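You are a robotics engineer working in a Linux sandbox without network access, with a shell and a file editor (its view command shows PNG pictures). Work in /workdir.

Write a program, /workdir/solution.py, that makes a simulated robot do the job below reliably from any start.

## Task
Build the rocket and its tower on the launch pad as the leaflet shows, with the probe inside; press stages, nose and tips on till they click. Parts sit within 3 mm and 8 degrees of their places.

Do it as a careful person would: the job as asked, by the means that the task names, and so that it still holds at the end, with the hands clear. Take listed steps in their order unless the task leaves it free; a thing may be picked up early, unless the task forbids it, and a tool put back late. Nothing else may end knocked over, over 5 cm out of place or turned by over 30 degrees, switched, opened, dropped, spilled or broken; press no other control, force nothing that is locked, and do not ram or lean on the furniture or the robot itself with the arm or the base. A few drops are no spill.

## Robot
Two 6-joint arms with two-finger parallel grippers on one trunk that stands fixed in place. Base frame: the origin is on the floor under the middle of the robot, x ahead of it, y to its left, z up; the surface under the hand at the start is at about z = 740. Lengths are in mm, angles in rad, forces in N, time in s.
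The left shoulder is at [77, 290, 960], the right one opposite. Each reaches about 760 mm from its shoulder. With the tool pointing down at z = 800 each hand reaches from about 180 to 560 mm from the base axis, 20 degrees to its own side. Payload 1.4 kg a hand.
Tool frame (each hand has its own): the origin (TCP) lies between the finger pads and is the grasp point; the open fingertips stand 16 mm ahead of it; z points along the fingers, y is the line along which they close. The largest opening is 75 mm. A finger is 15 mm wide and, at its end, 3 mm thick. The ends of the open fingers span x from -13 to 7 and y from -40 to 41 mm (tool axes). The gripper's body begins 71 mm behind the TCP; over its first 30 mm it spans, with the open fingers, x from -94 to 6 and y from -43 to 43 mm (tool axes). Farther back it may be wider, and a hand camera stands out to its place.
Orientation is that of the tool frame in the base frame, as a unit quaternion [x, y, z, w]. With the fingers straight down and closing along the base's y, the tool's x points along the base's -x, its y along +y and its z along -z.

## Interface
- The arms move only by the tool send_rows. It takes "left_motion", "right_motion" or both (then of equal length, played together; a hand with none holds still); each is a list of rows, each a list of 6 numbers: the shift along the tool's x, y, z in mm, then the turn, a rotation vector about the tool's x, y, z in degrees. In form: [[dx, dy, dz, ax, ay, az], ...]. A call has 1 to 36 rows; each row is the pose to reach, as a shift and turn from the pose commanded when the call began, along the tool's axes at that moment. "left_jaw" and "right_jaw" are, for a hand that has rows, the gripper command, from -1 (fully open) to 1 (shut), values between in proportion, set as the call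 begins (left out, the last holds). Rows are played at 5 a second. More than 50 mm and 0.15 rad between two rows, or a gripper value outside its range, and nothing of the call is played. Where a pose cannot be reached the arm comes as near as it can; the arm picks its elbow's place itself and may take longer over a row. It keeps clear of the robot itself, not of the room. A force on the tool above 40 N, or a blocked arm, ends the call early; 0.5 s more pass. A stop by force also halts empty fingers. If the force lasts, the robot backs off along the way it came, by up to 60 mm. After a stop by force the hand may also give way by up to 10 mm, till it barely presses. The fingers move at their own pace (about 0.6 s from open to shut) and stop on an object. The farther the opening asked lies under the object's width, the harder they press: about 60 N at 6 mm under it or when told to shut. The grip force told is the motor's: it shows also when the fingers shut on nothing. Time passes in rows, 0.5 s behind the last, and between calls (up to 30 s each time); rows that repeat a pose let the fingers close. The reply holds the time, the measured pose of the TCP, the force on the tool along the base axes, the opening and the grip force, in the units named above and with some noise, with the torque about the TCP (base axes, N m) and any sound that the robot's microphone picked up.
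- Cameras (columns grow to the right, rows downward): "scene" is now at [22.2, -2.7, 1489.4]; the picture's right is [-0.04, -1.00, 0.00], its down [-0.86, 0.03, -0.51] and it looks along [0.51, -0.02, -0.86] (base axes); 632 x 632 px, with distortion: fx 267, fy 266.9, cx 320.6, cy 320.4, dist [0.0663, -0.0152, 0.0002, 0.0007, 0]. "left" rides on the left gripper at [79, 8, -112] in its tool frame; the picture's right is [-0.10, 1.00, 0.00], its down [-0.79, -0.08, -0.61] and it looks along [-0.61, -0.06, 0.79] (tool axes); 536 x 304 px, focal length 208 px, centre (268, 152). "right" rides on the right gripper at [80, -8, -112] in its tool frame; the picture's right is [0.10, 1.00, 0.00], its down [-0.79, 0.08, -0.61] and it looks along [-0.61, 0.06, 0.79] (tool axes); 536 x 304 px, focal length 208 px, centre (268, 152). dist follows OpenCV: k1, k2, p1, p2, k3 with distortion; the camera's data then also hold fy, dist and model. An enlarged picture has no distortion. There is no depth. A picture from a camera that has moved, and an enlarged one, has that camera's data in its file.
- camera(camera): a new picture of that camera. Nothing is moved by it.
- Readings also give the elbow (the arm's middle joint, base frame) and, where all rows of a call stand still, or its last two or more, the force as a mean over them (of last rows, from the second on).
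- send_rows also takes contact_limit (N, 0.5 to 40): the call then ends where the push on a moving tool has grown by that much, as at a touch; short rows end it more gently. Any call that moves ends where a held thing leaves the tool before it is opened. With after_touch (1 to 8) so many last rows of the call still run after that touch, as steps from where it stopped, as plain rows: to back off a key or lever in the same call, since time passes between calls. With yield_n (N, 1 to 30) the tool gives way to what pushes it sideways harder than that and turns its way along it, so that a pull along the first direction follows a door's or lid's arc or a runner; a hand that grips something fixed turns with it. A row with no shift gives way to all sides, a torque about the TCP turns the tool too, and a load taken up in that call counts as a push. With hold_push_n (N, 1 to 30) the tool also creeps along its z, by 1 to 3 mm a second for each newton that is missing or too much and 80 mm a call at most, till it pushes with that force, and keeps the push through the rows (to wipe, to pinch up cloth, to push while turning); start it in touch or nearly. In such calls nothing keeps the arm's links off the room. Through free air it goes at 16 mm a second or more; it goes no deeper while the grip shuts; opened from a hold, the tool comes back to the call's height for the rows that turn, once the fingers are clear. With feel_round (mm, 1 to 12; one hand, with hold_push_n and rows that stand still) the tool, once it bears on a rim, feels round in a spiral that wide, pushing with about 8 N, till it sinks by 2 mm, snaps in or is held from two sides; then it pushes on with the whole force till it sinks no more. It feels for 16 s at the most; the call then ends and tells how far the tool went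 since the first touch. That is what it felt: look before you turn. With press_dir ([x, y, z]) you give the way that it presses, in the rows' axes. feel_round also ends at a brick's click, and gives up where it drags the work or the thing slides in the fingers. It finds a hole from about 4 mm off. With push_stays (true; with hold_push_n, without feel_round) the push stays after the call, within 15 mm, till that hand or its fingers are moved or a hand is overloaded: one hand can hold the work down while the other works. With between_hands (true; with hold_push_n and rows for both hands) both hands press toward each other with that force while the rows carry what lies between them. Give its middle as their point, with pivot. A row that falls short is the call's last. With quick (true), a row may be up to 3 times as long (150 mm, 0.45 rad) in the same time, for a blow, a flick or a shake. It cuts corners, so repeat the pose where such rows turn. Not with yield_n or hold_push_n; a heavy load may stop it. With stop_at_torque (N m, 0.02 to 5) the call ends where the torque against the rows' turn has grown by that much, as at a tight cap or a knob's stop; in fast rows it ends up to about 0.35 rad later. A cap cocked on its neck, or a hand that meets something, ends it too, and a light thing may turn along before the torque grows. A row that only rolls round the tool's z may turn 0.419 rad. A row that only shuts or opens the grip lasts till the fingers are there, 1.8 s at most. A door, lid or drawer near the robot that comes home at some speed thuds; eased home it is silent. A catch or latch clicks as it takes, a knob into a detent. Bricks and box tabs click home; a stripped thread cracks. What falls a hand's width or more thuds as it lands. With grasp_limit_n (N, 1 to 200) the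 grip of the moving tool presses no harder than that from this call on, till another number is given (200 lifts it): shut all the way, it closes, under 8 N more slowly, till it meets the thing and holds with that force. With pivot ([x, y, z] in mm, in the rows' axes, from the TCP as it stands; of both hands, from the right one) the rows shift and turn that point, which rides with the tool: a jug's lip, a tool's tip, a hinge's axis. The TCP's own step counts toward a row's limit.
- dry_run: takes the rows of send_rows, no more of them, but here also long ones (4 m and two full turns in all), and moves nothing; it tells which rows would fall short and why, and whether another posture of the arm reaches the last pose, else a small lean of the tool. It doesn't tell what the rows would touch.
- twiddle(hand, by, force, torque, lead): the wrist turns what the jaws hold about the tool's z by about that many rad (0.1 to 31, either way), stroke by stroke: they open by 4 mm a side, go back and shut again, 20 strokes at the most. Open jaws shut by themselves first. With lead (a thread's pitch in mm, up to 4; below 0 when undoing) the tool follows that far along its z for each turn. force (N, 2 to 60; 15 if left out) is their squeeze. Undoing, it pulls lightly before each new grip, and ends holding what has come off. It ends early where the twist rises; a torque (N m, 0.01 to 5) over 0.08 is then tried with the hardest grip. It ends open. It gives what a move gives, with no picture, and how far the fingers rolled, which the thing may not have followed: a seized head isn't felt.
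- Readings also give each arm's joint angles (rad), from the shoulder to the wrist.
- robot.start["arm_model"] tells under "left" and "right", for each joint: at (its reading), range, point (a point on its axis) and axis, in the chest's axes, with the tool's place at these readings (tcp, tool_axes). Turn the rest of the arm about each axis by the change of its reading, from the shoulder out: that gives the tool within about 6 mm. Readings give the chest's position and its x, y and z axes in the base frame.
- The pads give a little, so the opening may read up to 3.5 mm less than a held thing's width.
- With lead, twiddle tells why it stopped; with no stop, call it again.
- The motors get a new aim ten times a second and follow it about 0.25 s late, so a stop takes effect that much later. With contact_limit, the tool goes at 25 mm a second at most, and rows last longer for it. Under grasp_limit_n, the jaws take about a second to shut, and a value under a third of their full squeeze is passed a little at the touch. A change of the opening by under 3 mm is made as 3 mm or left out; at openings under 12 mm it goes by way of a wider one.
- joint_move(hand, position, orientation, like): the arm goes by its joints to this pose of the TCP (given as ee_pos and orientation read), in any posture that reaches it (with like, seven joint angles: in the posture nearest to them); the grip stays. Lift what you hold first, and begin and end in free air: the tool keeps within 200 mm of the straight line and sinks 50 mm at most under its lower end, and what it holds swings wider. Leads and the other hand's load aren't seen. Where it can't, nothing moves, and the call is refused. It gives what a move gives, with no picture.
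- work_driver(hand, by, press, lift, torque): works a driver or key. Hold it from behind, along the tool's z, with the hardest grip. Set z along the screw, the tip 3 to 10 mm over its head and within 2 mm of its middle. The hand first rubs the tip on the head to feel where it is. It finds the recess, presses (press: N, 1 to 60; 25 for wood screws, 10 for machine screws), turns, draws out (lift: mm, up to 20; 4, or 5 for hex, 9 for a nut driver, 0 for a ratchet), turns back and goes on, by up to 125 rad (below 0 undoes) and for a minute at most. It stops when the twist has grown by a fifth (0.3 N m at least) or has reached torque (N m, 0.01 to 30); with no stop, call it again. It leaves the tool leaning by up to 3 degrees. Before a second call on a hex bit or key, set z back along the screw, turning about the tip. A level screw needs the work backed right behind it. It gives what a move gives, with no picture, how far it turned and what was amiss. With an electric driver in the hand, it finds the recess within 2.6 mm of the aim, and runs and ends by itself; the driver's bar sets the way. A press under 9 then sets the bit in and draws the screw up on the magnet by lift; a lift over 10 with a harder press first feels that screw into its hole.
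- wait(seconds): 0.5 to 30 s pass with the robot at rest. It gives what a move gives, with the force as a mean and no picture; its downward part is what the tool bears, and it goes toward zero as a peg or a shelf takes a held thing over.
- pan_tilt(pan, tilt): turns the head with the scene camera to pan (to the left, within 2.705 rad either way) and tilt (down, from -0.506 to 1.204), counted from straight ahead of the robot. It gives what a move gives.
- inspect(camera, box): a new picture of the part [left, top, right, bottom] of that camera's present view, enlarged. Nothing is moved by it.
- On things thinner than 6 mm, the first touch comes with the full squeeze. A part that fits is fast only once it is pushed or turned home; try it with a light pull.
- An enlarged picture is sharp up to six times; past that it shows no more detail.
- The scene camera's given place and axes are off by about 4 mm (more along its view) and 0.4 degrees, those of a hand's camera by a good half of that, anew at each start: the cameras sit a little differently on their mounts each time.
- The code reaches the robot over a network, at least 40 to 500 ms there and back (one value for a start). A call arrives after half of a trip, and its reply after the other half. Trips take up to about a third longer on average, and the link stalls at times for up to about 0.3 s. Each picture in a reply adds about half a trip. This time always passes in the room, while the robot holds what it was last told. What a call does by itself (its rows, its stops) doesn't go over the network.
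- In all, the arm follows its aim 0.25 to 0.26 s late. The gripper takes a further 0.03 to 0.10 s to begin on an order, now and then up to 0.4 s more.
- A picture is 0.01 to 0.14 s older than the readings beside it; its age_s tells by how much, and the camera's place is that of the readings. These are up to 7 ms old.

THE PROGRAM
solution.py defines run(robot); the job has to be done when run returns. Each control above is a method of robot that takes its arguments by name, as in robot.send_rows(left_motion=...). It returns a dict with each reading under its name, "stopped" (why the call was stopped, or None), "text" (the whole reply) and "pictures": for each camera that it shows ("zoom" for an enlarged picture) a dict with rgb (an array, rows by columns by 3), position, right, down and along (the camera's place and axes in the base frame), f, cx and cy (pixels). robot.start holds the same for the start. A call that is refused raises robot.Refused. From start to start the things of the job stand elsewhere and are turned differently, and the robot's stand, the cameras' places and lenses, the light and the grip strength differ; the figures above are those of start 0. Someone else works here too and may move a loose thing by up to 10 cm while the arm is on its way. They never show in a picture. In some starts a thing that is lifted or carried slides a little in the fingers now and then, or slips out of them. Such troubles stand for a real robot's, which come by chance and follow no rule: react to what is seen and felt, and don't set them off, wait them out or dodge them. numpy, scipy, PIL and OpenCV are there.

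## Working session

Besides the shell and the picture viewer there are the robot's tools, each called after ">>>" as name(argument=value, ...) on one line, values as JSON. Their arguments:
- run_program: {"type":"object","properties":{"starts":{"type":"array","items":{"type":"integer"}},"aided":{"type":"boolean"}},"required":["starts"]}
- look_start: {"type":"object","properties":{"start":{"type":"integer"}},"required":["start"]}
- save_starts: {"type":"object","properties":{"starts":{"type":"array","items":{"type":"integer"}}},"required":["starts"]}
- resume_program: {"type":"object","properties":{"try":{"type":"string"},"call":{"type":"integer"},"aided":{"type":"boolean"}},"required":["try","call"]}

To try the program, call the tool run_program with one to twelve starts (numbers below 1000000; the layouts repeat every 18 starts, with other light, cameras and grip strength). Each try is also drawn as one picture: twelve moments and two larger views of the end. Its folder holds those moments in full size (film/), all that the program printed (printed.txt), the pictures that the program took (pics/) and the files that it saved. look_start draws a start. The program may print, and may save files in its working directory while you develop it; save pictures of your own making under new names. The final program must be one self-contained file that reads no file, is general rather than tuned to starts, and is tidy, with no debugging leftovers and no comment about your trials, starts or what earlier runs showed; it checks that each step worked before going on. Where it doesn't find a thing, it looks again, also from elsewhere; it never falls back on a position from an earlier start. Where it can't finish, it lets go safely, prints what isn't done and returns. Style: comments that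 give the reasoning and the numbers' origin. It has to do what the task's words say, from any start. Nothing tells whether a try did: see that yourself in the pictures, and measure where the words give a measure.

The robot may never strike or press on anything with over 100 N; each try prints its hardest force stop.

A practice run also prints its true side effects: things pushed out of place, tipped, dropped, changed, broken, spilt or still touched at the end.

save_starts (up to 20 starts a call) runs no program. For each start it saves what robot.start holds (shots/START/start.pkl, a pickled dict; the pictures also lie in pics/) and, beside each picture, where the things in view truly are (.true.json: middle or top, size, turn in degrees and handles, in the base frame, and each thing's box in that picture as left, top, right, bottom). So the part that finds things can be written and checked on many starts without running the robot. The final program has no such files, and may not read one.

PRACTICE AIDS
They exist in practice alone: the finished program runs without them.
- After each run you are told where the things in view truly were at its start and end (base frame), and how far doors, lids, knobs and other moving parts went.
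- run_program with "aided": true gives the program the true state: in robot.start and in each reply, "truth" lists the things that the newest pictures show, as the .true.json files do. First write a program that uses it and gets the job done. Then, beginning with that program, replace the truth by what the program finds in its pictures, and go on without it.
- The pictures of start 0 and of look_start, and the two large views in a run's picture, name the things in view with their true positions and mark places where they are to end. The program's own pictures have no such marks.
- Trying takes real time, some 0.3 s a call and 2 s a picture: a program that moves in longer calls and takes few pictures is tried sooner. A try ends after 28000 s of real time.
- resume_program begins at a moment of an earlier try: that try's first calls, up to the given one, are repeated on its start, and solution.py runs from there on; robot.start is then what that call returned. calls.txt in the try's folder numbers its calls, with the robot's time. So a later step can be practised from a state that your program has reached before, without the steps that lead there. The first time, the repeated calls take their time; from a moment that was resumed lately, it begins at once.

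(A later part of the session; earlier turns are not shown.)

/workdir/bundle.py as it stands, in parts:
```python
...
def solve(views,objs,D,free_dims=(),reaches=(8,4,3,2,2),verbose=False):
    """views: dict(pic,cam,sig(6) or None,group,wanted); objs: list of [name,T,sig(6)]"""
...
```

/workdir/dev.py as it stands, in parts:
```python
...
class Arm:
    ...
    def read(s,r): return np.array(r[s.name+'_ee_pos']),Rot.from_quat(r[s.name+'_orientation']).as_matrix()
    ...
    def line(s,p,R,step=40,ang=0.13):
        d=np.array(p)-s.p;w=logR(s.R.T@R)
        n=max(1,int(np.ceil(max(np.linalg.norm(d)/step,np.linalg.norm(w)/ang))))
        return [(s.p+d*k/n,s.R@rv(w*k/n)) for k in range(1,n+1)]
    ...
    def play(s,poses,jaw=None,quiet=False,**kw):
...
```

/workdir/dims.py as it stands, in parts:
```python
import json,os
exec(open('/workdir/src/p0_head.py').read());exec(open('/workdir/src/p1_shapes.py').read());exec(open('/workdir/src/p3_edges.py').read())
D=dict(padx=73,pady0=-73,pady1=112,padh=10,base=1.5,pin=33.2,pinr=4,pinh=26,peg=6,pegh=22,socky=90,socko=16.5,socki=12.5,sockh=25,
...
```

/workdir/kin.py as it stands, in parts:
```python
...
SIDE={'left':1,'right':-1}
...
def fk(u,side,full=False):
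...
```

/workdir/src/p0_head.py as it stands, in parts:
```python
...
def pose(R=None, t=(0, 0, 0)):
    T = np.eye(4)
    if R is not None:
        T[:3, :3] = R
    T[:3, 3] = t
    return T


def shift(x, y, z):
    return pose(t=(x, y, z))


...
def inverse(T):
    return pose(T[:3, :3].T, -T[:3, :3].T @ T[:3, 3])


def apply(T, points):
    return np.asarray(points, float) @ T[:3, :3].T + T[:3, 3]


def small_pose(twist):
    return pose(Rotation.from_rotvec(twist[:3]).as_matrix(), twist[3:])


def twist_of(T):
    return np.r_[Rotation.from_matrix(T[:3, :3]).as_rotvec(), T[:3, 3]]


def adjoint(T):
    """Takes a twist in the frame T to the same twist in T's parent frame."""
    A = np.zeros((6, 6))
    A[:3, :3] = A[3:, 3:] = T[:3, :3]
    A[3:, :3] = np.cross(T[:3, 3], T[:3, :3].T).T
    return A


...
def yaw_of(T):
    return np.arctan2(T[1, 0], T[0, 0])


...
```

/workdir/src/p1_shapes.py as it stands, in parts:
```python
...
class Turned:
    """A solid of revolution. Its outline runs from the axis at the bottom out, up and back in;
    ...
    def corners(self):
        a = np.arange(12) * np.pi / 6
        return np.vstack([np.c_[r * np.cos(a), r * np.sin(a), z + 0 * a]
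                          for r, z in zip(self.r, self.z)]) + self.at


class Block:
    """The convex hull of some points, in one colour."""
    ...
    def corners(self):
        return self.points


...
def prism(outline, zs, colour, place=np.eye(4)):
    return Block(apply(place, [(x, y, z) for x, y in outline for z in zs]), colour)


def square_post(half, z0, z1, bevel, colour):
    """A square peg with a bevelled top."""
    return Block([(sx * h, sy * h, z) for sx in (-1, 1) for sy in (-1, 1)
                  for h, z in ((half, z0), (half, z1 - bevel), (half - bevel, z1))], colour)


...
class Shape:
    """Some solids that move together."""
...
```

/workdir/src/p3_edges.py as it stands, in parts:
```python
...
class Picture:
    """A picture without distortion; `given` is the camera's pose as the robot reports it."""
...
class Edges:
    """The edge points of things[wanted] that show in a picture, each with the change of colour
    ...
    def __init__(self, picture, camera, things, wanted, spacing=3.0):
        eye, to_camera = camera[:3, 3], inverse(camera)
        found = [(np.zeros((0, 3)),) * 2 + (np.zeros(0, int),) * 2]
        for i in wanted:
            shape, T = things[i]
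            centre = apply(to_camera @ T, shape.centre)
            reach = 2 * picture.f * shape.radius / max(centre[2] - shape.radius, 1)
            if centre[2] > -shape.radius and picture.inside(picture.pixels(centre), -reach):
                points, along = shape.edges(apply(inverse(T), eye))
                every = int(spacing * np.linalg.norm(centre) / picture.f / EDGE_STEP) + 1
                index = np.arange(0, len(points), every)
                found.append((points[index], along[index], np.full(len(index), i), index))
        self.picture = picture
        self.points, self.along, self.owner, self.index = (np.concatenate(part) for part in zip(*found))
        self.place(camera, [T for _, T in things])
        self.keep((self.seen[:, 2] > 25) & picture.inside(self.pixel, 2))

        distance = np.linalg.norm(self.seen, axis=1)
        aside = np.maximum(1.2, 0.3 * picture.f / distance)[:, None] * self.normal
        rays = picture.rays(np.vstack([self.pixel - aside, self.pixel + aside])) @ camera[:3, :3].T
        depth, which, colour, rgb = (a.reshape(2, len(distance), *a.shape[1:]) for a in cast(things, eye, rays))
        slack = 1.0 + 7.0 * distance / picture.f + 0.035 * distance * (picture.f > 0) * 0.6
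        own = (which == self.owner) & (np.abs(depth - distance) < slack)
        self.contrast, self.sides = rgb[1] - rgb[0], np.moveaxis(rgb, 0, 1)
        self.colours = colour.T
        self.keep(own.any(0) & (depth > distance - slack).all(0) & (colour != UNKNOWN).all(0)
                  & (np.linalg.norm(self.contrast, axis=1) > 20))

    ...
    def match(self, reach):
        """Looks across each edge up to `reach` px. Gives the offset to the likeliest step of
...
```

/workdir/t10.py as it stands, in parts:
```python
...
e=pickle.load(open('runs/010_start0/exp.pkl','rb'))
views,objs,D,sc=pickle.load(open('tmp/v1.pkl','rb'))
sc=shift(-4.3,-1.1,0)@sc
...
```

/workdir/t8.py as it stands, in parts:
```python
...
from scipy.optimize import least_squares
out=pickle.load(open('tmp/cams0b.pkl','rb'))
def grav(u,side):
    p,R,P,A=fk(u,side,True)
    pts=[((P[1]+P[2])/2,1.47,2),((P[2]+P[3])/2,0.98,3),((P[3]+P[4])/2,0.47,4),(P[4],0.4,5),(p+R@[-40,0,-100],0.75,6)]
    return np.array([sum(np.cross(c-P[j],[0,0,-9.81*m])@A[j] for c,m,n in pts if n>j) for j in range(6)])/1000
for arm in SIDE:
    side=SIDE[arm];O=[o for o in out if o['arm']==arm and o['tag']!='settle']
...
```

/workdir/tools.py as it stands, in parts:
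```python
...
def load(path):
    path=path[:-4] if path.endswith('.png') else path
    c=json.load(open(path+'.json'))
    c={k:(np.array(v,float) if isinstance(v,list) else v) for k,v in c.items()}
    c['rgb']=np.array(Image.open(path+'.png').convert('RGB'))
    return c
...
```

View /workdir/tmp/a.png

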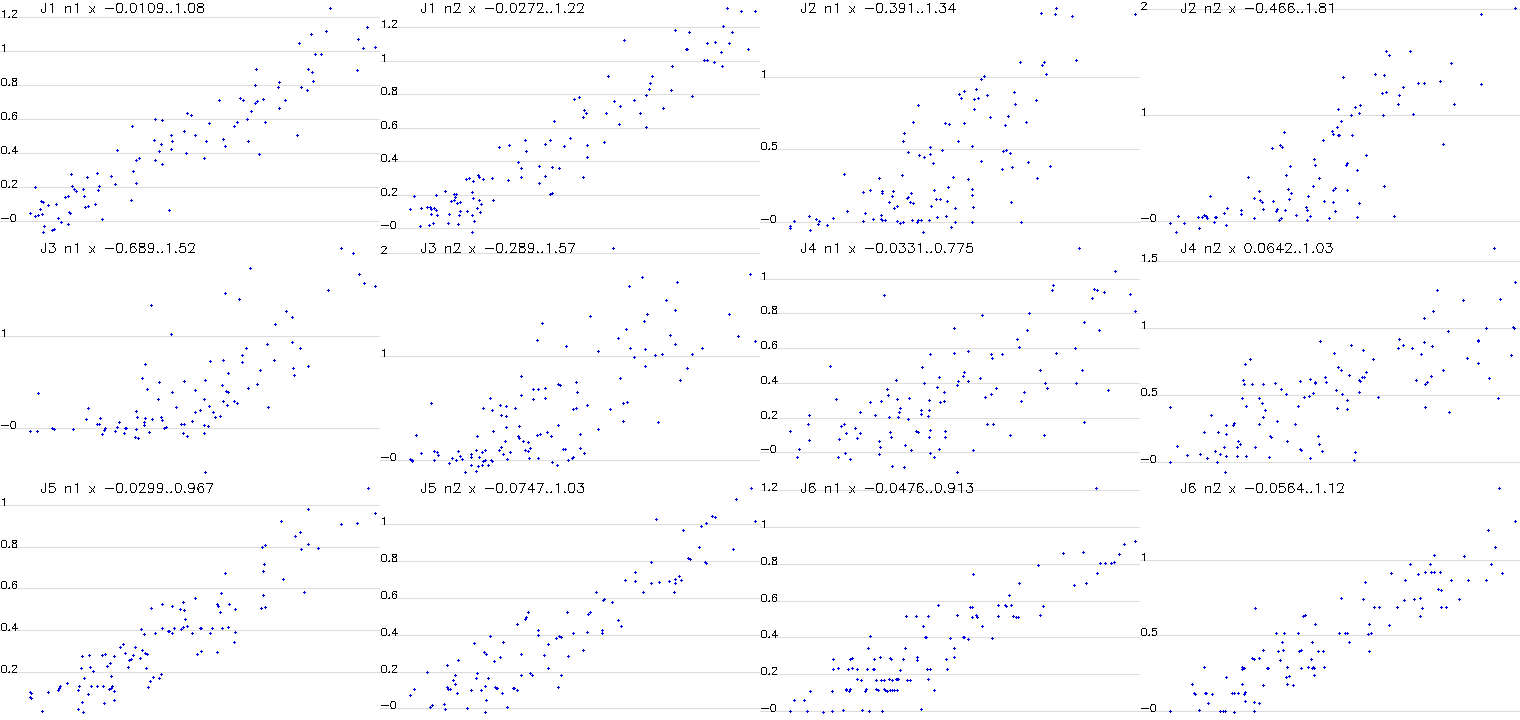

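```bash
cd /workdir && cat > src/p2_parts.py <<'E'
# ---------------------------------------------------------------------------
# The parts. Sizes are read off enlarged pictures; each frame has its origin under the part
# as it stands in the rocket, and z up.
# ---------------------------------------------------------------------------

TOOL_DOWN = np.diag([-1.0, 1.0, -1.0, 1.0])
PINCH = np.array([0.5, 0.0, 9.0])       # the middle of the fingers' last 15 mm, in the tool frame
SPINS = [rot(2, a * DEG) for a in range(0, 360, 10)]


def grips(width, points, headings=(0,)):
    """Tool poses that pinch a part at each (x, z), at every lean about the closing line."""
    return [(shift(x, 0, z) @ rot(2, heading * DEG) @ rot(1, -lean * DEG) @ TOOL_DOWN @ shift(*-PINCH), width)
            for x, z in points for heading in headings for lean in range(-180, 180, 10)]


def column(radius, top, x=0.0, y=0.0, half=(0.0, 0.0)):
    """An upright rounded box that a part fills: what the hand has to keep out of."""
    return (x, y, *half, radius, top)


def stud(radius, z0, z1, colour):
    return [(radius, z0, colour), (radius, z1 - 1, colour), (radius - 1, z1, colour), (0, z1, colour)]


class Kind:
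    """One sort of thing. `alike` are the turns after which it is the same; `lying` are its
    poses at rest on a table other than standing; `depth` is how far it slides into its seat."""

    def __init__(self, name, solids, columns, holds=(), alike=(np.eye(4),), lying=(), depth=0.0, clicks=False):
        self.name, self.shape, self.columns = name, Shape(solids), np.array(columns, float)
        self.grips = np.array([G for G, _ in holds]).reshape(-1, 4, 4)
        self.widths = np.array([width for _, width in holds])
        self.alike, self.round = np.array(alike), alike is SPINS
        self.depth, self.clicks = depth, clicks
        self.height = self.shape.corners[:, 2].max()
        self.rests = [np.eye(4)]
        for R in lying:
            self.rests.append(shift(0, 0, -apply(R, self.shape.corners)[:, 2].min()) @ R)


def tail_solids():
    """A nozzle, a core with the stud, and four sectors whose lips form the T-slots."""
    solids = [Turned([(0, 0, 0), (18.7, 0, BLACK), (18, 15, BLACK), (24, 15, WHITE), (24, 20, WHITE),
                      (12.7, 20, WHITE)] + stud(12.7, 59.5, 68, WHITE)[1:]),
              prism([apply(Q, (13.1, y, 0))[:2] for Q in QUARTERS for y in (-4.4, 4.4)], (20, 59.5), WHITE)]
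    arc = np.linspace(np.arcsin(4.4 / 24), np.arccos(4.4 / 24), 12)
    for Q in QUARTERS:
        solids.append(prism([*(24 * np.c_[np.cos(arc), np.sin(arc)]), (13.1, 4.4), (4.4, 13.1)], (20, 59.5), WHITE, Q))
        solids += [prism([(20.4, 2.4 * s), (23.9, 2.4 * s), (23.6, 4.4 * s), (20.4, 4.4 * s)], (20, 58), WHITE, Q)
                   for s in (-1, 1)]
    return solids


PAD_TOP = 12.0
PINS = [apply(Q, (33.23, 33.23, 0))[:2] for Q in QUARTERS]
SOCKET_Y = 90.0
RACK_TOP = 6.0
RACK_ROWS = (-54, -18, 18, 54)
ON_SIDE = [rot(1, 90 * DEG)]

PAD = Kind('pad',
           [box((-73.6, 73.6), (-73.6, 111.7), (1.5, PAD_TOP), SLATE),
            box((-73.6, 73.6), (-73.6, 111.7), (0, 1.5), UNKNOWN), square_post(5.85, PAD_TOP, 25.6, 1, SLATE)]
           + [Turned([(0, PAD_TOP, 0)] + stud(3.75, PAD_TOP, 30, SLATE), pin) for pin in PINS]
           + [box((12.25, 16.8), (-16.8, 16.8), (PAD_TOP, 25), SLATE, shift(0, SOCKET_Y, 0) @ Q) for Q in QUARTERS],
           [column(0, PAD_TOP, 0, 19, (74, 93)), column(0, 26, half=(6, 6)), column(0, 25, 0, SOCKET_Y, (17, 17))]
           + [column(4, 30, *pin) for pin in PINS])
RACK = Kind('rack',
            [box((-25.3, 26.3), (-72, 72), (0, RACK_TOP), GREY)]
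            + [box((-11.4, 22.5), (y + 2.7 * s, y + 6.4 * s), (RACK_TOP, 16), GREY) for y in RACK_ROWS for s in (-1, 1)],
            [column(0, RACK_TOP, half=(26, 72))] + [column(0, 16, 5.5, y, (17, 6.4)) for y in RACK_ROWS])
TAIL = Kind('tail', tail_solids(), [column(24, 60), column(13, 68)],
            grips(48, [(0, 38)], (25, 35, 45, 55, 65)), QUARTERS, [rot(1, 90 * DEG) @ rot(2, 45 * DEG)], depth=13.6)
FIN = Kind('fin',
           [box((0, 5.9), (-4, 4), (0, 39), RED),
            Block([(x, y, z) for x, z in ((5.9, 0), (46, 0), (46, 13), (11, 39), (5.9, 39)) for y in (-2.05, 2.05)], RED)],
           [column(0, 39, 8, 0, (8, 4)), column(0, 35, 21, 0, (5, 2)), column(0, 28, 31, 0, (5, 2)),
            column(0, 20, 41, 0, (5, 2))],
           grips(4.1, [(22, 23), (28, 22), (33, 21)], (0, 180)), depth=39.5)
BOOSTER = Kind('booster',
               [Turned([(0, 0, 0), (10.6, 0, BLACK), (11.5, 18.7, BLACK), (12, 18.7, BLUE), (12, 53.5, BLUE),
                        (12, 59.7, WHITE), (12, 66, BLUE)] + stud(7.5, 66, 74, BLUE))],
               [column(12, 66), column(7.5, 74)], grips(24, [(0, 46), (0, 56)]), SPINS, ON_SIDE, depth=18)
TIP = Kind('tip',
           [Turned([(0, 0, 0), (11.7, 0, RED), (11.7, 10, RED), (9.4, 17, RED), (6.2, 22, RED), (1, 28.5, RED),
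                    (0, 28.5, RED)])],
           [column(12, 14), column(9.5, 21), column(5, 29)], grips(23.5, [(0, 11.5)]), SPINS, [rot(1, 108 * DEG)],
           depth=8, clicks=True)
LOWER_TANK = Kind('lower tank',
                  [Turned([(0, 0, 0), (24, 0, WHITE), (24, 29.8, WHITE), (24, 34.7, RED), (24, 37, WHITE),
                           (24, 42, RED), (24, 46, WHITE)] + stud(15, 46, 55, WHITE))],
                  [column(24, 46), column(15, 55)], grips(48, [(0, 22), (0, 32)]), SPINS, ON_SIDE,
                  depth=8.5, clicks=True)
COLLAR = Kind('collar',
              [Turned([(0, 0, 0), (24, 0, BLACK), (24, 8, BLACK), (20, 22, BLACK)] + stud(9, 22, 31, BLACK))],
              [column(24, 14), column(22, 22), column(9, 31)], grips(48, [(0, 11.5)]), SPINS, [rot(1, 106 * DEG)],
              depth=9, clicks=True)
UPPER_TANK = Kind('upper tank',
                  [Turned([(0, 0, 0), (20, 0, BLUE), (20, 19.3, BLUE), (20, 26.2, WHITE), (20, 30, BLUE)]
                          + stud(16.55, 30, 38, BLUE)[:3]
                          + [(12.2, 38, BLUE), (11.2, 37, BLUE), (11.2, 30, BLUE), (0, 30, BLUE)])],
                  [column(20, 30), column(16.6, 38)], grips(40, [(0, 15)]), SPINS, ON_SIDE, depth=9, clicks=True)
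PROBE = Kind('probe',
             [Turned([(0, 0, 0), (11, 0, YELLOW), (11, 11.5, YELLOW), (11, 17.4, NAVY), (11, 21, YELLOW),
                      (3.3, 26, YELLOW), (7, 29.5, SILVER), (7, 31, SILVER), (0, 31, SILVER)])],
             [column(11, 23), column(7, 31)], grips(22, [(0, 20), (0, 13)]), SPINS, ON_SIDE, depth=8)
NOSE = Kind('nose',
            [Turned([(0, 24, 0), (17, 24, WHITE), (17, 0, WHITE), (20, 0, WHITE), (20, 21.4, WHITE), (19, 26.8, WHITE),
                     (16.5, 34.4, WHITE), (10, 47.5, RED), (3, 56.5, RED), (0, 57, RED)])],
            [column(20, 30), column(17, 41), column(11, 52), column(5, 57)], grips(40, [(0, 13)]), SPINS,
            [rot(1, 108 * DEG)], depth=8, clicks=True)
TOWER = Kind('tower',
             [box((-12, 12), (-12, 12), (0, 11), YELLOW), box((-12, 12), (-12, 12), (135, 140), YELLOW),
              square_post(5, 140, 154, 1, YELLOW), box((-11.5, 11.5), (-11.5, 11.5), (11, 135), UNKNOWN)]
             + [box((9.5, 12), (9.5, 12), (11, 135), YELLOW, Q) for Q in QUARTERS],
             [column(0, 140, half=(12, 12)), column(0, 154, half=(5, 5))], grips(24, [(0, 85), (0, 102)]), QUARTERS,
             ON_SIDE, depth=13)
TOWER_ARM = Kind('tower arm',
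                 [box((5.3, 11), (-11, 11), (0, 13), YELLOW, Q) for Q in QUARTERS]
                 + [box(xs, (-7, 7), (0, 11.2), BLACK if k % 2 else YELLOW)
                    for k, xs in enumerate(itertools.pairwise((11, 39.6, 44.6, 49.7, 54.7, 59.8, 64.8, 66)))],
                 [column(0, 13, half=(11, 11)), column(0, 11, 38.5, 0, (27.5, 7))],
                 grips(22, [(0, 11.5)], (0, 180)) + grips(14, [(26, 11.5), (45, 11.5)], (0, 180)), depth=14)


E
cat > src/p4_kinematics.py <<'E'
# ---------------------------------------------------------------------------
# The arm: robot.start["arm_model"] in closed form. The joints q are the heading, three pitch
# joints, the wrist's roll and its twist; poses are in the frame of the first joint.
# ---------------------------------------------------------------------------

Q_MIN = np.array([-2.0, -1.5, -1.25, -3.1, -1.53, -2.05])   # the elbow stays 5 degrees from straight
Q_MAX = np.array([2.0, 2.05, 1.48, -0.035, 1.53, 2.05])
AXES = (2, 1, 1, 1, 0, 2)
LINKS = np.array([(20, 0, 0), (0, 0, 264), (245, 0, 60), (0, 0, -74), (0, 0, 0), (-44, 0, -166.3)], float)
FULL_OPENING = 75.0


def joint_frames(q):
    """For joints (..., 6): the frames (..., 7, 4, 4) of the six joints and of the tool."""
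    q = np.asarray(q, float)
    frames = np.empty(q.shape[:-1] + (7, 4, 4))
    T = np.broadcast_to(np.eye(4), q.shape[:-1] + (4, 4)).copy()
    for k, axis in enumerate(AXES):
        i, j = (axis + 1) % 3, (axis + 2) % 3
        c, s = np.cos(q[..., k, None]), np.sin(q[..., k, None])
        T[..., i], T[..., j] = c * T[..., i] + s * T[..., j], c * T[..., j] - s * T[..., i]
        frames[..., k, :, :] = T
        T[..., :3, 3] += T[..., :3, :3] @ LINKS[k]
    frames[..., 6, :, :] = T @ TOOL_DOWN
    return frames


def forward(q):
    return joint_frames(q)[..., 6, :, :]


def backward(T):
    """Joints for tool poses (..., 4, 4), elbow up; NaN where the arm is too short."""
    R = T[..., :3, :3] * np.diag(TOOL_DOWN)[:3]
    wrist = T[..., :3, 3] - R @ LINKS[5]
    heading = np.arctan2(wrist[..., 1], wrist[..., 0])
    c, s = np.cos(heading)[..., None], np.sin(heading)[..., None]
    ahead, aside = c * R[..., 0, :] + s * R[..., 1, :], c * R[..., 1, :] - s * R[..., 0, :]
    pitch = np.arctan2(ahead[..., 2], R[..., 2, 2])
    x = np.hypot(wrist[..., 0], wrist[..., 1]) - LINKS[0, 0] - LINKS[3, 2] * np.sin(pitch)
    z = wrist[..., 2] - LINKS[3, 2] * np.cos(pitch)
    upper, fore = np.linalg.norm(LINKS[1:3], axis=1)
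    with np.errstate(invalid='ignore'):
        bend = np.arccos((x * x + z * z - upper ** 2 - fore ** 2) / (2 * upper * fore))
    shoulder = np.arctan2(x, z) - np.arctan2(fore * np.sin(bend), upper + fore * np.cos(bend))
    elbow = bend - np.arctan2(LINKS[2, 0], LINKS[2, 2])
    return np.stack([heading, shoulder, elbow, pitch - shoulder - elbow,
                     -np.arcsin(np.clip(aside[..., 2], -1, 1)), np.arctan2(aside[..., 0], aside[..., 1])], -1)


def screws(q):
    """The twist (6 x 6, one column a joint) that each joint gives the tool."""
    frames = joint_frames(q)
    axes = frames[range(6), :3, AXES]
    return np.vstack([axes.T, np.cross(frames[:6, :3, 3], axes).T])


def gravity_torques(q):
    """About what each joint carries (N m), with half a kilogram to a kilogram and a half a link."""
    frames = joint_frames(q)
    places = frames[:, :3, 3]
    centres = np.vstack([(places[:4] + places[1:5]) / 2, places[4], apply(frames[6], (-40, 0, -100))])
    weights = 9.81 * np.array([0, 1.5, 1.0, 0.5, 0.4, 0.75])
    loads = np.c_[-centres[:, 1], centres[:, 0], np.zeros((6, 3)), -np.ones(6)] * weights[:, None]
    return (screws(q).T * np.cumsum(loads[::-1], 0)[::-1]).sum(1) / 1000


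def finger_back(z):
    """A finger is a wedge: straight at x = 7 on the camera's side, slanting on the other."""
    return np.interp(z, (-51, -39, 16), (-94, -60, -6))


def finger_thickness(z):
    return np.interp(z, (-60, 16), (27, 3))


def finger_balls():
    """Balls (x, y from the inner face, z, radius) that fill a finger."""
    balls = []
    for z, n in ((14.5, 3), (9, 4), (3, 4), (-4, 4), (-12, 4), (-21, 4), (-31, 4), (-43, 4), (-57, 5)):
        r = finger_thickness(z) / 2
        balls += [(x, r, z, r) for x in np.linspace(7.5 - 0.8 * r, finger_back(z) + 0.8 * r, n)]
    return np.array(balls)


FINGER_BALLS = finger_balls()
# The gripper's plate and motors, and the camera on its stalk (tool frame).
HAND_BALLS = np.array([(x, y, -80, 17) for x in (-4, -28, -52, -76) for y in (-30, 0, 30)]
                      + [(-46, 0, z, 34) for z in (-108, -138, -166)] + [(-70, 0, -98, 22)]
                      + [(x, 0, -115, 10) for x in (8, 26, 44, 62)] + [(85, 0, -118, 19)], float)
# Balls along the links: (joint frame, x, y, z, radius).
LINK_BALLS = np.array([(3, 0, 0, 0, 48), (3, 0, 0, -45, 42), (3, 45, 0, -74, 38), (3, 80, 0, -74, 38)]
                      + [(2, x, 0, 60, 42) for x in (0, 50, 100, 150, 200)]
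                      + [(1, 0, 0, z, 46) for z in (0, 60, 120, 180, 264)], float)


def hand_balls(tool, opening):
    """Centres (n, m, 3) and radii (m) of the balls that fill the hand at n tool poses."""
    local = np.zeros((len(tool), 2, len(FINGER_BALLS), 3)) + FINGER_BALLS[:, :3]
    local[..., 1] = (local[..., 1] + np.reshape(opening, (-1, 1, 1)) / 2) * [[1], [-1]]
    local = np.concatenate([local.reshape(len(tool), -1, 3), np.tile(HAND_BALLS[:, :3], (len(tool), 1, 1))], 1)
    return (local @ tool[:, :3, :3].transpose(0, 2, 1) + tool[:, None, :3, 3],
            np.r_[FINGER_BALLS[:, 3], FINGER_BALLS[:, 3], HAND_BALLS[:, 3]])


def link_balls(shoulder, q):
    frames = (shoulder @ joint_frames(q))[:, LINK_BALLS[:, 0].astype(int)]
    return np.einsum('nmij,mj->nmi', frames[..., :3, :3], LINK_BALLS[:, 1:4]) + frames[..., :3, 3], LINK_BALLS[:, 4]


FINGER_SHAPES = [Shape([Block([(x, side * y, z) for z in (16, -50) for x in (7.3, finger_back(max(z, -39)))
                               for y in (0, finger_thickness(z))], RUBBER),
                        box((-94, 8), (0, side * 28), (-66, -44), UNKNOWN)]) for side in (1, -1)]
PALM_SHAPE = Shape([box((-94, 13), (-75, 75), (-90, -58), UNKNOWN)])


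E
cat > src/p5_belief.py <<'E'
# ---------------------------------------------------------------------------
# What is known: one Kalman filter holds the errors of the arms, of the cameras and of all poses,
# so that each picture improves both the things in it and the arm that carries the camera.
# ---------------------------------------------------------------------------

def spread(turn, move):
    """Standard deviations of a twist, from degrees and mm (one number, or one an axis)."""
    return np.r_[np.broadcast_to(turn, 3) * DEG, np.broadcast_to(move, 3)]


class Belief:
    SIZE = 300      # six numbers for each frame and 24 for each arm, with room to spare

    def __init__(self):
        self.P = np.zeros((self.SIZE, self.SIZE))
        self.members, self.used = [], 0

    def enrol(self, member, count):
        self.members.append(member)
        self.used += count
        return slice(self.used - count, self.used)

    def reset(self, slot, covariance):
        self.P[slot], self.P[:, slot] = 0, 0
        self.P[slot, slot] = covariance

    def update(self, A, information, pull):
        """Takes in a measurement of A x, given in information form about the present values."""
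        PA = self.P @ A.T
        damping = np.linalg.inv(np.eye(len(A)) + information @ A @ PA)
        step = PA @ damping @ pull
        self.P -= PA @ damping @ information @ PA.T
        self.P = (self.P + self.P.T) / 2
        for member in self.members:
            member.correct(step[member.slot])


class Frame:
    """An estimated pose T in a parent frame (None: the base). Its error is a twist in itself."""

    def __init__(self, belief, parent, T, sigma):
        self.belief, self.slot = belief, belief.enrol(self, 6)
        self.put(parent, T, sigma)

    def put(self, parent, T, sigma, axes=np.eye(4)):
        """Starts afresh; `sigma` holds along `axes`, a pose in this frame."""
        self.parent, self.T = parent, T
        self.belief.reset(self.slot, 0)
        self.loosen(sigma, axes)

    def loosen(self, sigma, axes=np.eye(4)):
        B = adjoint(axes) * sigma
        self.belief.P[self.slot, self.slot] += B @ B.T

    def correct(self, step):
        self.T = self.T @ small_pose(step)

    def world(self):
        return self.parent.world() @ self.T if self.parent else self.T

    def jacobian(self):
        """This frame's twist in the base frame for each error in the filter."""
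        J = self.parent.jacobian() if self.parent else np.zeros((6, Belief.SIZE))
        J[:, self.slot] += adjoint(self.world())
        return J


class Body(Frame):
    """A thing on the table, in the rack, in a hand or on the rocket."""

    def __init__(self, belief, kind, parent, T, sigma):
        self.kind = kind
        self.built = False      # has it been put in its place?
        self.doubts = 0         # pictures in a row that should have shown it and did not
        super().__init__(belief, parent, T, sigma)


class Fit:
    """Moves some things as one, by a twist in the frame `pivot`, till their edges lie on those in
    a picture. `prior` is the twist's covariance. `share` is the part of the edges that is met."""

    FEWEST = 12     # edge points under which a picture tells nothing

    def __init__(self, picture, camera, things, moving, pivot, prior, rng):
        self.picture, self.camera, self.things, self.moving, self.pivot = picture, camera, things, moving, pivot
        self.twist, self.information = np.zeros(6), np.zeros((6, 6))
        self.share = self.count = 0
        values, vectors = np.linalg.eigh(prior)
        self.root = vectors * np.sqrt(np.maximum(values, 1e-14))    # twist = root @ (unit normal numbers)
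        self.normal_twist = np.zeros(6)
        edges = self.edges(3.0)
        if edges is not None and self.blur(edges) > 1.5:
            self.search(rng)
            edges = self.edges(3.0)
        if edges is not None:
            self.refine(edges)

    def poses(self):
        M = self.pivot @ small_pose(self.twist) @ inverse(self.pivot)
        return [M @ T if i in self.moving else T for i, (_, T) in enumerate(self.things)]

    def edges(self, spacing):
        things = [(shape, T) for (shape, _), T in zip(self.things, self.poses())]
        edges = Edges(self.picture, self.camera, things, self.moving, spacing)
        return edges if len(edges.pixel) >= self.FEWEST * 3 / spacing else None

    def slopes(self, edges):
        return edges.jacobian() @ adjoint(inverse(self.camera) @ self.pivot) @ self.root

    def blur(self, edges):
        """How far (px) the edges may be off."""
        return np.sqrt((self.slopes(edges) ** 2).sum(1).mean())

    def search(self, rng):
        """Draws poses from the prior, then ever closer round the best ones."""
        edges = self.edges(5.0)
        if edges is None:
            return
        edges.keep(rng.permutation(len(edges.pixel))[:160])
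        local = apply(inverse(self.pivot) @ self.camera, edges.seen)
        to_camera = inverse(self.camera) @ self.pivot
        blur, scale, best = self.blur(edges), 1.3, np.zeros((1, 6))
        while True:
            draws = np.vstack([best, best[rng.integers(len(best), size=900)] + scale * rng.standard_normal((900, 6))])
            twists = draws @ self.root.T
            moved = local @ Rotation.from_rotvec(twists[:, :3]).as_matrix().transpose(0, 2, 1) + twists[:, None, 3:]
            pixels = self.picture.pixels(apply(to_camera, moved)).transpose(1, 0, 2)
            score = edges.score(pixels, max(1.0, 0.3 * scale * blur)) - 0.004 * (draws ** 2).sum(1)
            best = draws[np.argsort(-score)[:12]]
            if scale * blur < 2.5:
                break
            scale *= 0.5
        self.normal_twist = best[0]
        self.twist = self.root @ self.normal_twist

    def refine(self, edges):
        for reach in (4, 3, 2, 2):
            edges.place(self.camera, self.poses())
            offset, strength = edges.match(reach)
            noise = max(0.45, reach / 4)
            # Neighbouring points share their errors: four of them count as one.
            weight = strength * (strength > 0.1) / (1 + (offset / noise) ** 2) ** 2 / noise ** 2 / 4
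            J = edges.jacobian() @ adjoint(inverse(self.camera) @ self.pivot)
            self.information = J.T @ (J * weight[:, None])
            self.pull = J.T @ (weight * offset) + self.information @ self.twist
            self.normal_twist = np.linalg.solve(np.eye(6) + self.root.T @ self.information @ self.root,
                                                self.root.T @ self.pull)
            self.twist = self.root @ self.normal_twist
        clear = np.minimum(np.linalg.norm(edges.contrast, axis=1), 90)
        self.share = np.average((strength > 0.2) & (np.abs(offset) < 1.3), weights=clear)
        self.count = len(offset)
        self.surprise = np.linalg.norm(self.normal_twist)

    def measurement(self, floor):
        """Information and pull, allowing for an error of `floor` in the shape itself."""
        damping = np.linalg.inv(np.eye(6) + self.information * floor ** 2)
        return damping @ self.information, damping @ self.pull


E
cat > src/p6_arm.py <<'E'
# ---------------------------------------------------------------------------
# An arm: where its tool truly is, and how to bring it somewhere against the joints' friction
# ---------------------------------------------------------------------------

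STIFFNESS = np.array([80, 80, 80, 20, 10, 10.0])            # N m/rad: torque told over the joint's lag
FRICTION = np.array([0.55, 0.5, 1.0, 0.75, 0.72, 0.68]) * DEG   # lead that keeps an unloaded joint moving
FRICTION_PER_LOAD = np.array([0, 0.09, 0, 0.4, 0, 0]) * DEG     # more of it for each N m
STEP_SCATTER = np.array([0.12, 0.25, 0.3, 0.18, 0.1, 0.11]) * DEG   # a joint sticks and slips by this much
GIVE = np.array([0, 0.04, 0.03, 0.45, 0.5, 0]) * DEG        # the link behind a motor sags so much a N m
PLAY = np.array([0.16, 0.04, 0.01, 0.02, 0.06, 0.06]) * DEG     # and trails it by so much when driven
DRIFT = np.array([0.1, 0.06, 0.06, 0.12, 0.1, 0.1]) * DEG   # what these leave unexplained
JOINT_SETS = np.array(list(itertools.product((0.0, 1.0), repeat=6)))


class Arm:
    """In the filter it has four errors a joint: zero, give, play and a drift that fades with travel."""

    def __init__(self, robot, belief, name):
        self.robot, self.belief, self.name = robot, belief, name
        self.side = 1 if name == 'left' else -1
        self.base = shift(60, 300 * self.side, 960)
        self.shoulder = Frame(belief, None, self.base, spread((0.3, 0.7, 0.1), 3.5))
        self.errors = np.array([np.zeros(6), GIVE, PLAY, np.zeros(6)])
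        self.slot = belief.enrol(self, 24)
        belief.reset(self.slot, np.diag(np.r_[np.array([1.2, 1.2, 1.2, 2.5, 2.5, 2.5]) * DEG, 0.6 * GIVE,
                                              0.5 * PLAY, DRIFT] ** 2))
        self.extra_lead = np.zeros((2, 6))      # learnt for each way of turning
        self.q = self.aim = None
        self.held = None
        self.take_readings(robot.start)
        self.mount = inverse(self.base @ forward(self.q)) @ Picture(robot.start['pictures'][name]).given
        self.mount_samples = 1
        self.camera = Frame(belief, self, self.mount, spread(0.3, 2.0))
        self.park = np.array([1.2 * self.side, -0.15, 0.1, -0.15, 0, 0])

    # -- where it is --

    def correct(self, step):
        self.errors += step.reshape(4, 6)

    def error_terms(self, q, lead):
        return np.array([np.ones(6), gravity_torques(q), -np.clip(lead / (0.25 * DEG), -1, 1), np.ones(6)])

    def true_joints(self):
        return self.q + (self.errors * self.error_terms(self.q, self.aim - self.q)).sum(0)

    def world(self):
        return self.shoulder.world() @ forward(self.true_joints())

    def world_screws(self):
        return adjoint(self.shoulder.world()) @ screws(self.true_joints())

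    def jacobian(self):
        J = self.shoulder.jacobian()
        J[:, self.slot] = np.tile(self.world_screws(), 4) * self.error_terms(self.q, self.aim - self.q).ravel()
        return J

    def joints_for(self, T):
        """The readings at which the tool truly has the poses T; NaN where it cannot."""
        q = backward(inverse(self.shoulder.world()) @ T)
        if q.ndim == 1 and np.isfinite(q).all():
            return q - (self.errors * self.error_terms(q, 0 * q)).sum(0)
        return q - self.errors[0]

    def set_joints(self, q, read_pose):
        """The pose that is read is finer than the joints' three decimals, and refines them."""
        T = self.base @ forward(q)
        J = adjoint(inverse(T) @ self.base) @ screws(q) / spread(0.05, 0.1)[:, None]
        miss = twist_of(inverse(T) @ read_pose) / spread(0.05, 0.1)
        q = q + np.linalg.solve(J.T @ J + np.eye(6) / (0.05 * DEG) ** 2, J.T @ miss)
        if self.q is None:
            self.aim = q
        else:
            # The first joint crosses its play within half a degree; the rest changes with the posture.
            moved = np.abs(q - self.q)
            keep = np.exp(-moved.max() / (25 * DEG) - moved / (np.array([1, 6, 6, 3, 3, 3]) * DEG))
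            drift = slice(self.slot.stop - 6, self.slot.stop)
            self.errors[3] *= keep
            self.belief.P[drift] *= keep[:, None]
            self.belief.P[:, drift] *= keep
            self.belief.P[drift, drift] += np.diag((1 - keep ** 2) * DRIFT ** 2)
        self.q = q

    def take_readings(self, reply):
        a = reply[self.name + '_joint angles']
        q = np.array([-self.side * a[0], a[1], a[3] - np.pi / 2, a[4] - np.pi / 2,
                      self.side * (a[5] - np.pi / 2), self.side * a[6]])
        self.set_joints(q, pose(Rotation.from_quat(reply[self.name + '_orientation']).as_matrix(),
                                reply[self.name + '_ee_pos']))
        self.opening = reply[self.name + '_gripper_width']

    def picture(self, box=None):
        """A picture from the hand. Its pose is the freshest reading of the arm."""
        if box is None:
            picture = Picture(self.robot.camera(camera=self.name)['pictures'][self.name])
        else:
            picture = Picture(self.robot.inspect(camera=self.name, box=box)['pictures']['zoom'])
        self.mount_samples += 1
        seen = inverse(self.base @ forward(self.q) @ self.mount) @ picture.given
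        self.mount = self.mount @ small_pose(twist_of(seen) / self.mount_samples)
        self.set_joints(self.q, picture.given @ inverse(self.mount))
        return picture

    def own_shapes(self):
        """What the hand's camera sees of the hand."""
        tool = self.world()
        return [(shape, tool @ shift(0, side * self.opening / 2, 0))
                for shape, side in zip(FINGER_SHAPES, (1, -1))] + [(PALM_SHAPE, tool)]

    # -- moving it --

    def send(self, aims, **options):
        """Plays joint aims as rows, with more rows put in where a step is too long for one."""
        path, last = [], self.aim
        for aim in np.clip(aims, Q_MIN - [0, 0, 0.06, 0, 0, 0], Q_MAX):
            step = twist_of(inverse(forward(last)) @ forward(aim))
            n = int(max(np.linalg.norm(step[:3]) / 0.135, np.linalg.norm(step[3:]) / 45)) + 1
            path += [last + (aim - last) * (k + 1) / n for k in range(n)]
            last = aim
        text = ''
        for k in range(0, len(path), 36):
            rows = [twist_of(T) for T in inverse(forward(self.aim)) @ forward(path[k:k + 36])]
            reply = self.robot.send_rows(**{self.name + '_motion': [[*map(float, r[3:]), *map(float, r[:3] / DEG)]
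                                                                    for r in rows]}, **options)
            self.aim = path[k:k + 36][-1]
            self.take_readings(reply)
            self.reply = reply
            text += reply['text']
            if reply['stopped']:
                self.resync()
                break
        return text

    def resync(self):
        """After a stop the robot's commanded pose is not known: joint_move sets it anew."""
        T = self.base @ forward(self.q)
        self.aim = self.q
        self.take_readings(self.robot.joint_move(hand=self.name, position=T[:3, 3].tolist(),
                                                 orientation=Rotation.from_matrix(T[:3, :3]).as_quat().tolist()))

    def lead(self, q, way):
        """How far the aim has to run ahead of joints that turn this way (+1, -1 or 0)."""
        return way * (FRICTION + FRICTION_PER_LOAD * np.abs(gravity_torques(q))
                      + np.where(way > 0, *self.extra_lead))

    def follow(self, waypoints, step=40.0, **options):
        """Goes through joint waypoints at up to `step` mm a row, slowing down at both ends."""
        points = np.vstack([self.q, waypoints])
        dense = np.vstack([np.linspace(a, b, 12, endpoint=False) for a, b in itertools.pairwise(points)] + [points[-1]])
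        tools = forward(dense)
        strides = np.maximum(np.linalg.norm(np.diff(tools[:, :3, 3], axis=0), axis=1) / step,
                             np.linalg.norm(np.diff(tools[:, :3, :3], axis=0), axis=(1, 2)) / (0.0045 * step))
        along = np.r_[0, np.cumsum(strides + 1e-9)]
        n = int(along[-1] + min(2.5 * along[-1], 2.6)) + 1
        pace = np.minimum(np.minimum(np.arange(n) + 1.0, n - np.arange(n) - 0.4), 2.5)
        path = np.array([np.interp(np.cumsum(pace) / pace.sum() * along[-1], along, joint) for joint in dense.T]).T
        aims, way, reached = [], np.zeros(6), self.q
        for q, ahead in zip(path, np.vstack([path[1:], path[-1:]])):
            starts = np.abs(ahead - reached) > 0.06 * DEG
            way = np.where(starts, np.sign(ahead - reached), way)
            reached = np.where(starts, q, reached)
            aims.append(q + self.lead(q, way))
        start, goal = self.q, points[-1]
        # At rest the joints are left unloaded, but for the first one: it stays on one side of its play.
        rest = np.zeros(6)
        rest[0] = 0.25 * DEG * (way[0] or np.sign(self.aim[0] - self.q[0]))
        self.send(aims + [aims[-1], goal + rest], **options)
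        if not self.reply['stopped']:
            short = np.clip((goal - self.q) * way, -0.4 * DEG, 0.4 * DEG) * (np.abs(goal - start) > 0.06 * DEG)
            self.extra_lead += 0.35 * short * [way > 0, way < 0]
            self.extra_lead = np.clip(self.extra_lead, -0.5 * FRICTION, FRICTION)

    def line_to(self, T, step=15.0):
        """Moves the tool straight to a pose."""
        start = self.world()
        twist = twist_of(inverse(start) @ T)
        n = int(np.linalg.norm(twist[3:]) / 20) + 1
        path = np.array([self.joints_for(start @ small_pose(twist * (k + 1) / n)) for k in range(n)])
        path = path[np.isfinite(path).all(1)]
        if len(path):
            self.follow(path, step)

    def miss(self, T, point):
        """The turn and the shift of a point of the tool (base axes) that would bring it to T,
        and what each joint does toward them."""
        now = self.world()
        place = apply(now, point)
        turn = Rotation.from_matrix(T[:3, :3] @ now[:3, :3].T).as_rotvec()
        return np.r_[turn, apply(T, point) - place], adjoint(shift(*-place)) @ self.world_screws()

    def nudge(self, miss, J, weigh):
        """One small correction; True if none is needed. `weigh` takes a miss to multiples of what
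        is allowed. Each joint that moves adds its scatter, so the best set of joints is sought."""
        miss, J = weigh @ miss, weigh @ J
        if miss @ miss < 1:
            return True
        lever = (J * J).sum(0)
        sets = J * JOINT_SETS[:, None]
        steps = np.linalg.solve(sets.transpose(0, 2, 1) @ sets + np.diag(1e-4 * lever + 0.05 / DEG ** 2),
                                (miss @ sets)[..., None])[..., 0]
        cost = ((miss - steps @ J.T) ** 2).sum(1) + 0.5 * JOINT_SETS @ (lever * STEP_SCATTER ** 2)
        step = steps[1 + cost[1:].argmin()]
        self.follow([self.q + np.where(step == 0, 0, np.sign(step) * np.maximum(np.abs(step), 0.1 * DEG))], 15.0)
        return False

    def grip(self, opening):
        """Sets the opening (mm; 0 squeezes) and waits for the fingers."""
        self.send([self.aim], **{self.name + '_jaw': float(np.clip(1 - 2 * opening / FULL_OPENING, -1, 1))})

    def push(self, force, point, q=None):
        """The aims at which the joints' springs put a pure force (N, base axes) on a point of the tool."""
        J = adjoint(shift(*-apply(self.world(), point))) @ self.world_screws()
        return (self.q if q is None else q) + J[3:].T @ force / 1000 / STIFFNESS


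E
python3 - <<'E'
s=open('/workdir/src/p3_edges.py').read()
s=s.replace("0.035 * distance * (picture.f > 0) * 0.6","0.02 * distance")
open('/workdir/src/p3_edges.py','w').write(s.rstrip('\n')+'\n\n\n')
E
cat > lib.py <<'E'
import glob,pickle,time,os,sys
for _f in sorted(glob.glob('/workdir/src/p*.py')): exec(compile(open(_f).read(),_f,'exec'))
np.set_printoptions(precision=2,suppress=True,linewidth=170)
E
python3 - <<'E'
from lib import *
import kin
q=np.array([.3,.4,.2,-.8,.3,.5])
p,R=kin.fk(q,1);print(np.abs(shift(60,300,960)@forward(q)-pose(R,p)).max(),backward(forward(q))-q)
exec(open('t8.py').read().split("for arm in SIDE")[0].split("pickle.load(open('tmp/cams0b.pkl','rb'))")[1].replace('fk(','kin.fk('))
print(grav(q,1),gravity_torques(q))
import pickle
views,objs,D,sc=pickle.load(open('tmp/v1.pkl','rb'))
for o in objs: print(o[0],o[1][:3,3],o[1][:3,2],round(yaw_of(o[1])/DEG,1))
E
```

```text
5.684341886080802e-14 [ 0. -0.  0.  0. -0. -0.]
[ 0.    8.52  5.15  0.27 -0.13  0.  ] [ 0.    8.68  5.25  0.27 -0.13  0.  ]
pad [514.56 -68.12 740.  ] [ 0. -0.  1.] -0.0
tail [325.13 265.31 740.  ] [-0. -0.  1.] -50.3
lower [487.   417.82 740.  ] [-0. -0.  1.] 0.0
collar [444.44 101.78 740.  ] [-0.  0.  1.] 0.0
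upper [346.35  88.46 740.  ] [-0.  0.  1.] -0.0
probe [575.86 193.73 740.  ] [-0. -0.  1.] -0.0
tower [562.32 150.29 740.  ] [-0.  0.  1.] -82.8
arm [660.33  -0.68 740.  ] [-0.  0.  1.] 10.7
nose [698.17 156.89 764.18] [-0.39 -0.89 -0.25] 62.4
rack [372.   -34.54 740.  ] [-0.  0.  1.] -14.6
booster [642.76 -49.78 740.  ] [-0. -0.  1.] 0.0
booster [ 398.18 -322.3   740.  ] [0. 0. 1.] -0.0
booster [ 364.6 -241.7  740. ] [0. 0. 1.] -0.0
booster [ 349.93 -147.3   740.  ] [0. 0. 1.] 0.0
fin [335.88 -80.9  746.  ] [-0. -0.  1.] -14.3
fin [344.95 -45.96 746.  ] [-0. -0.  1.] -14.6
fin [354.08 -11.01 746.  ] [-0. -0.  1.] -14.6
fin [363.19  23.95 746.  ] [-0. -0.  1.] -14.5
tip [ 450.84 -380.58  740.  ] [ 0. -0.  1.] -0.0
```

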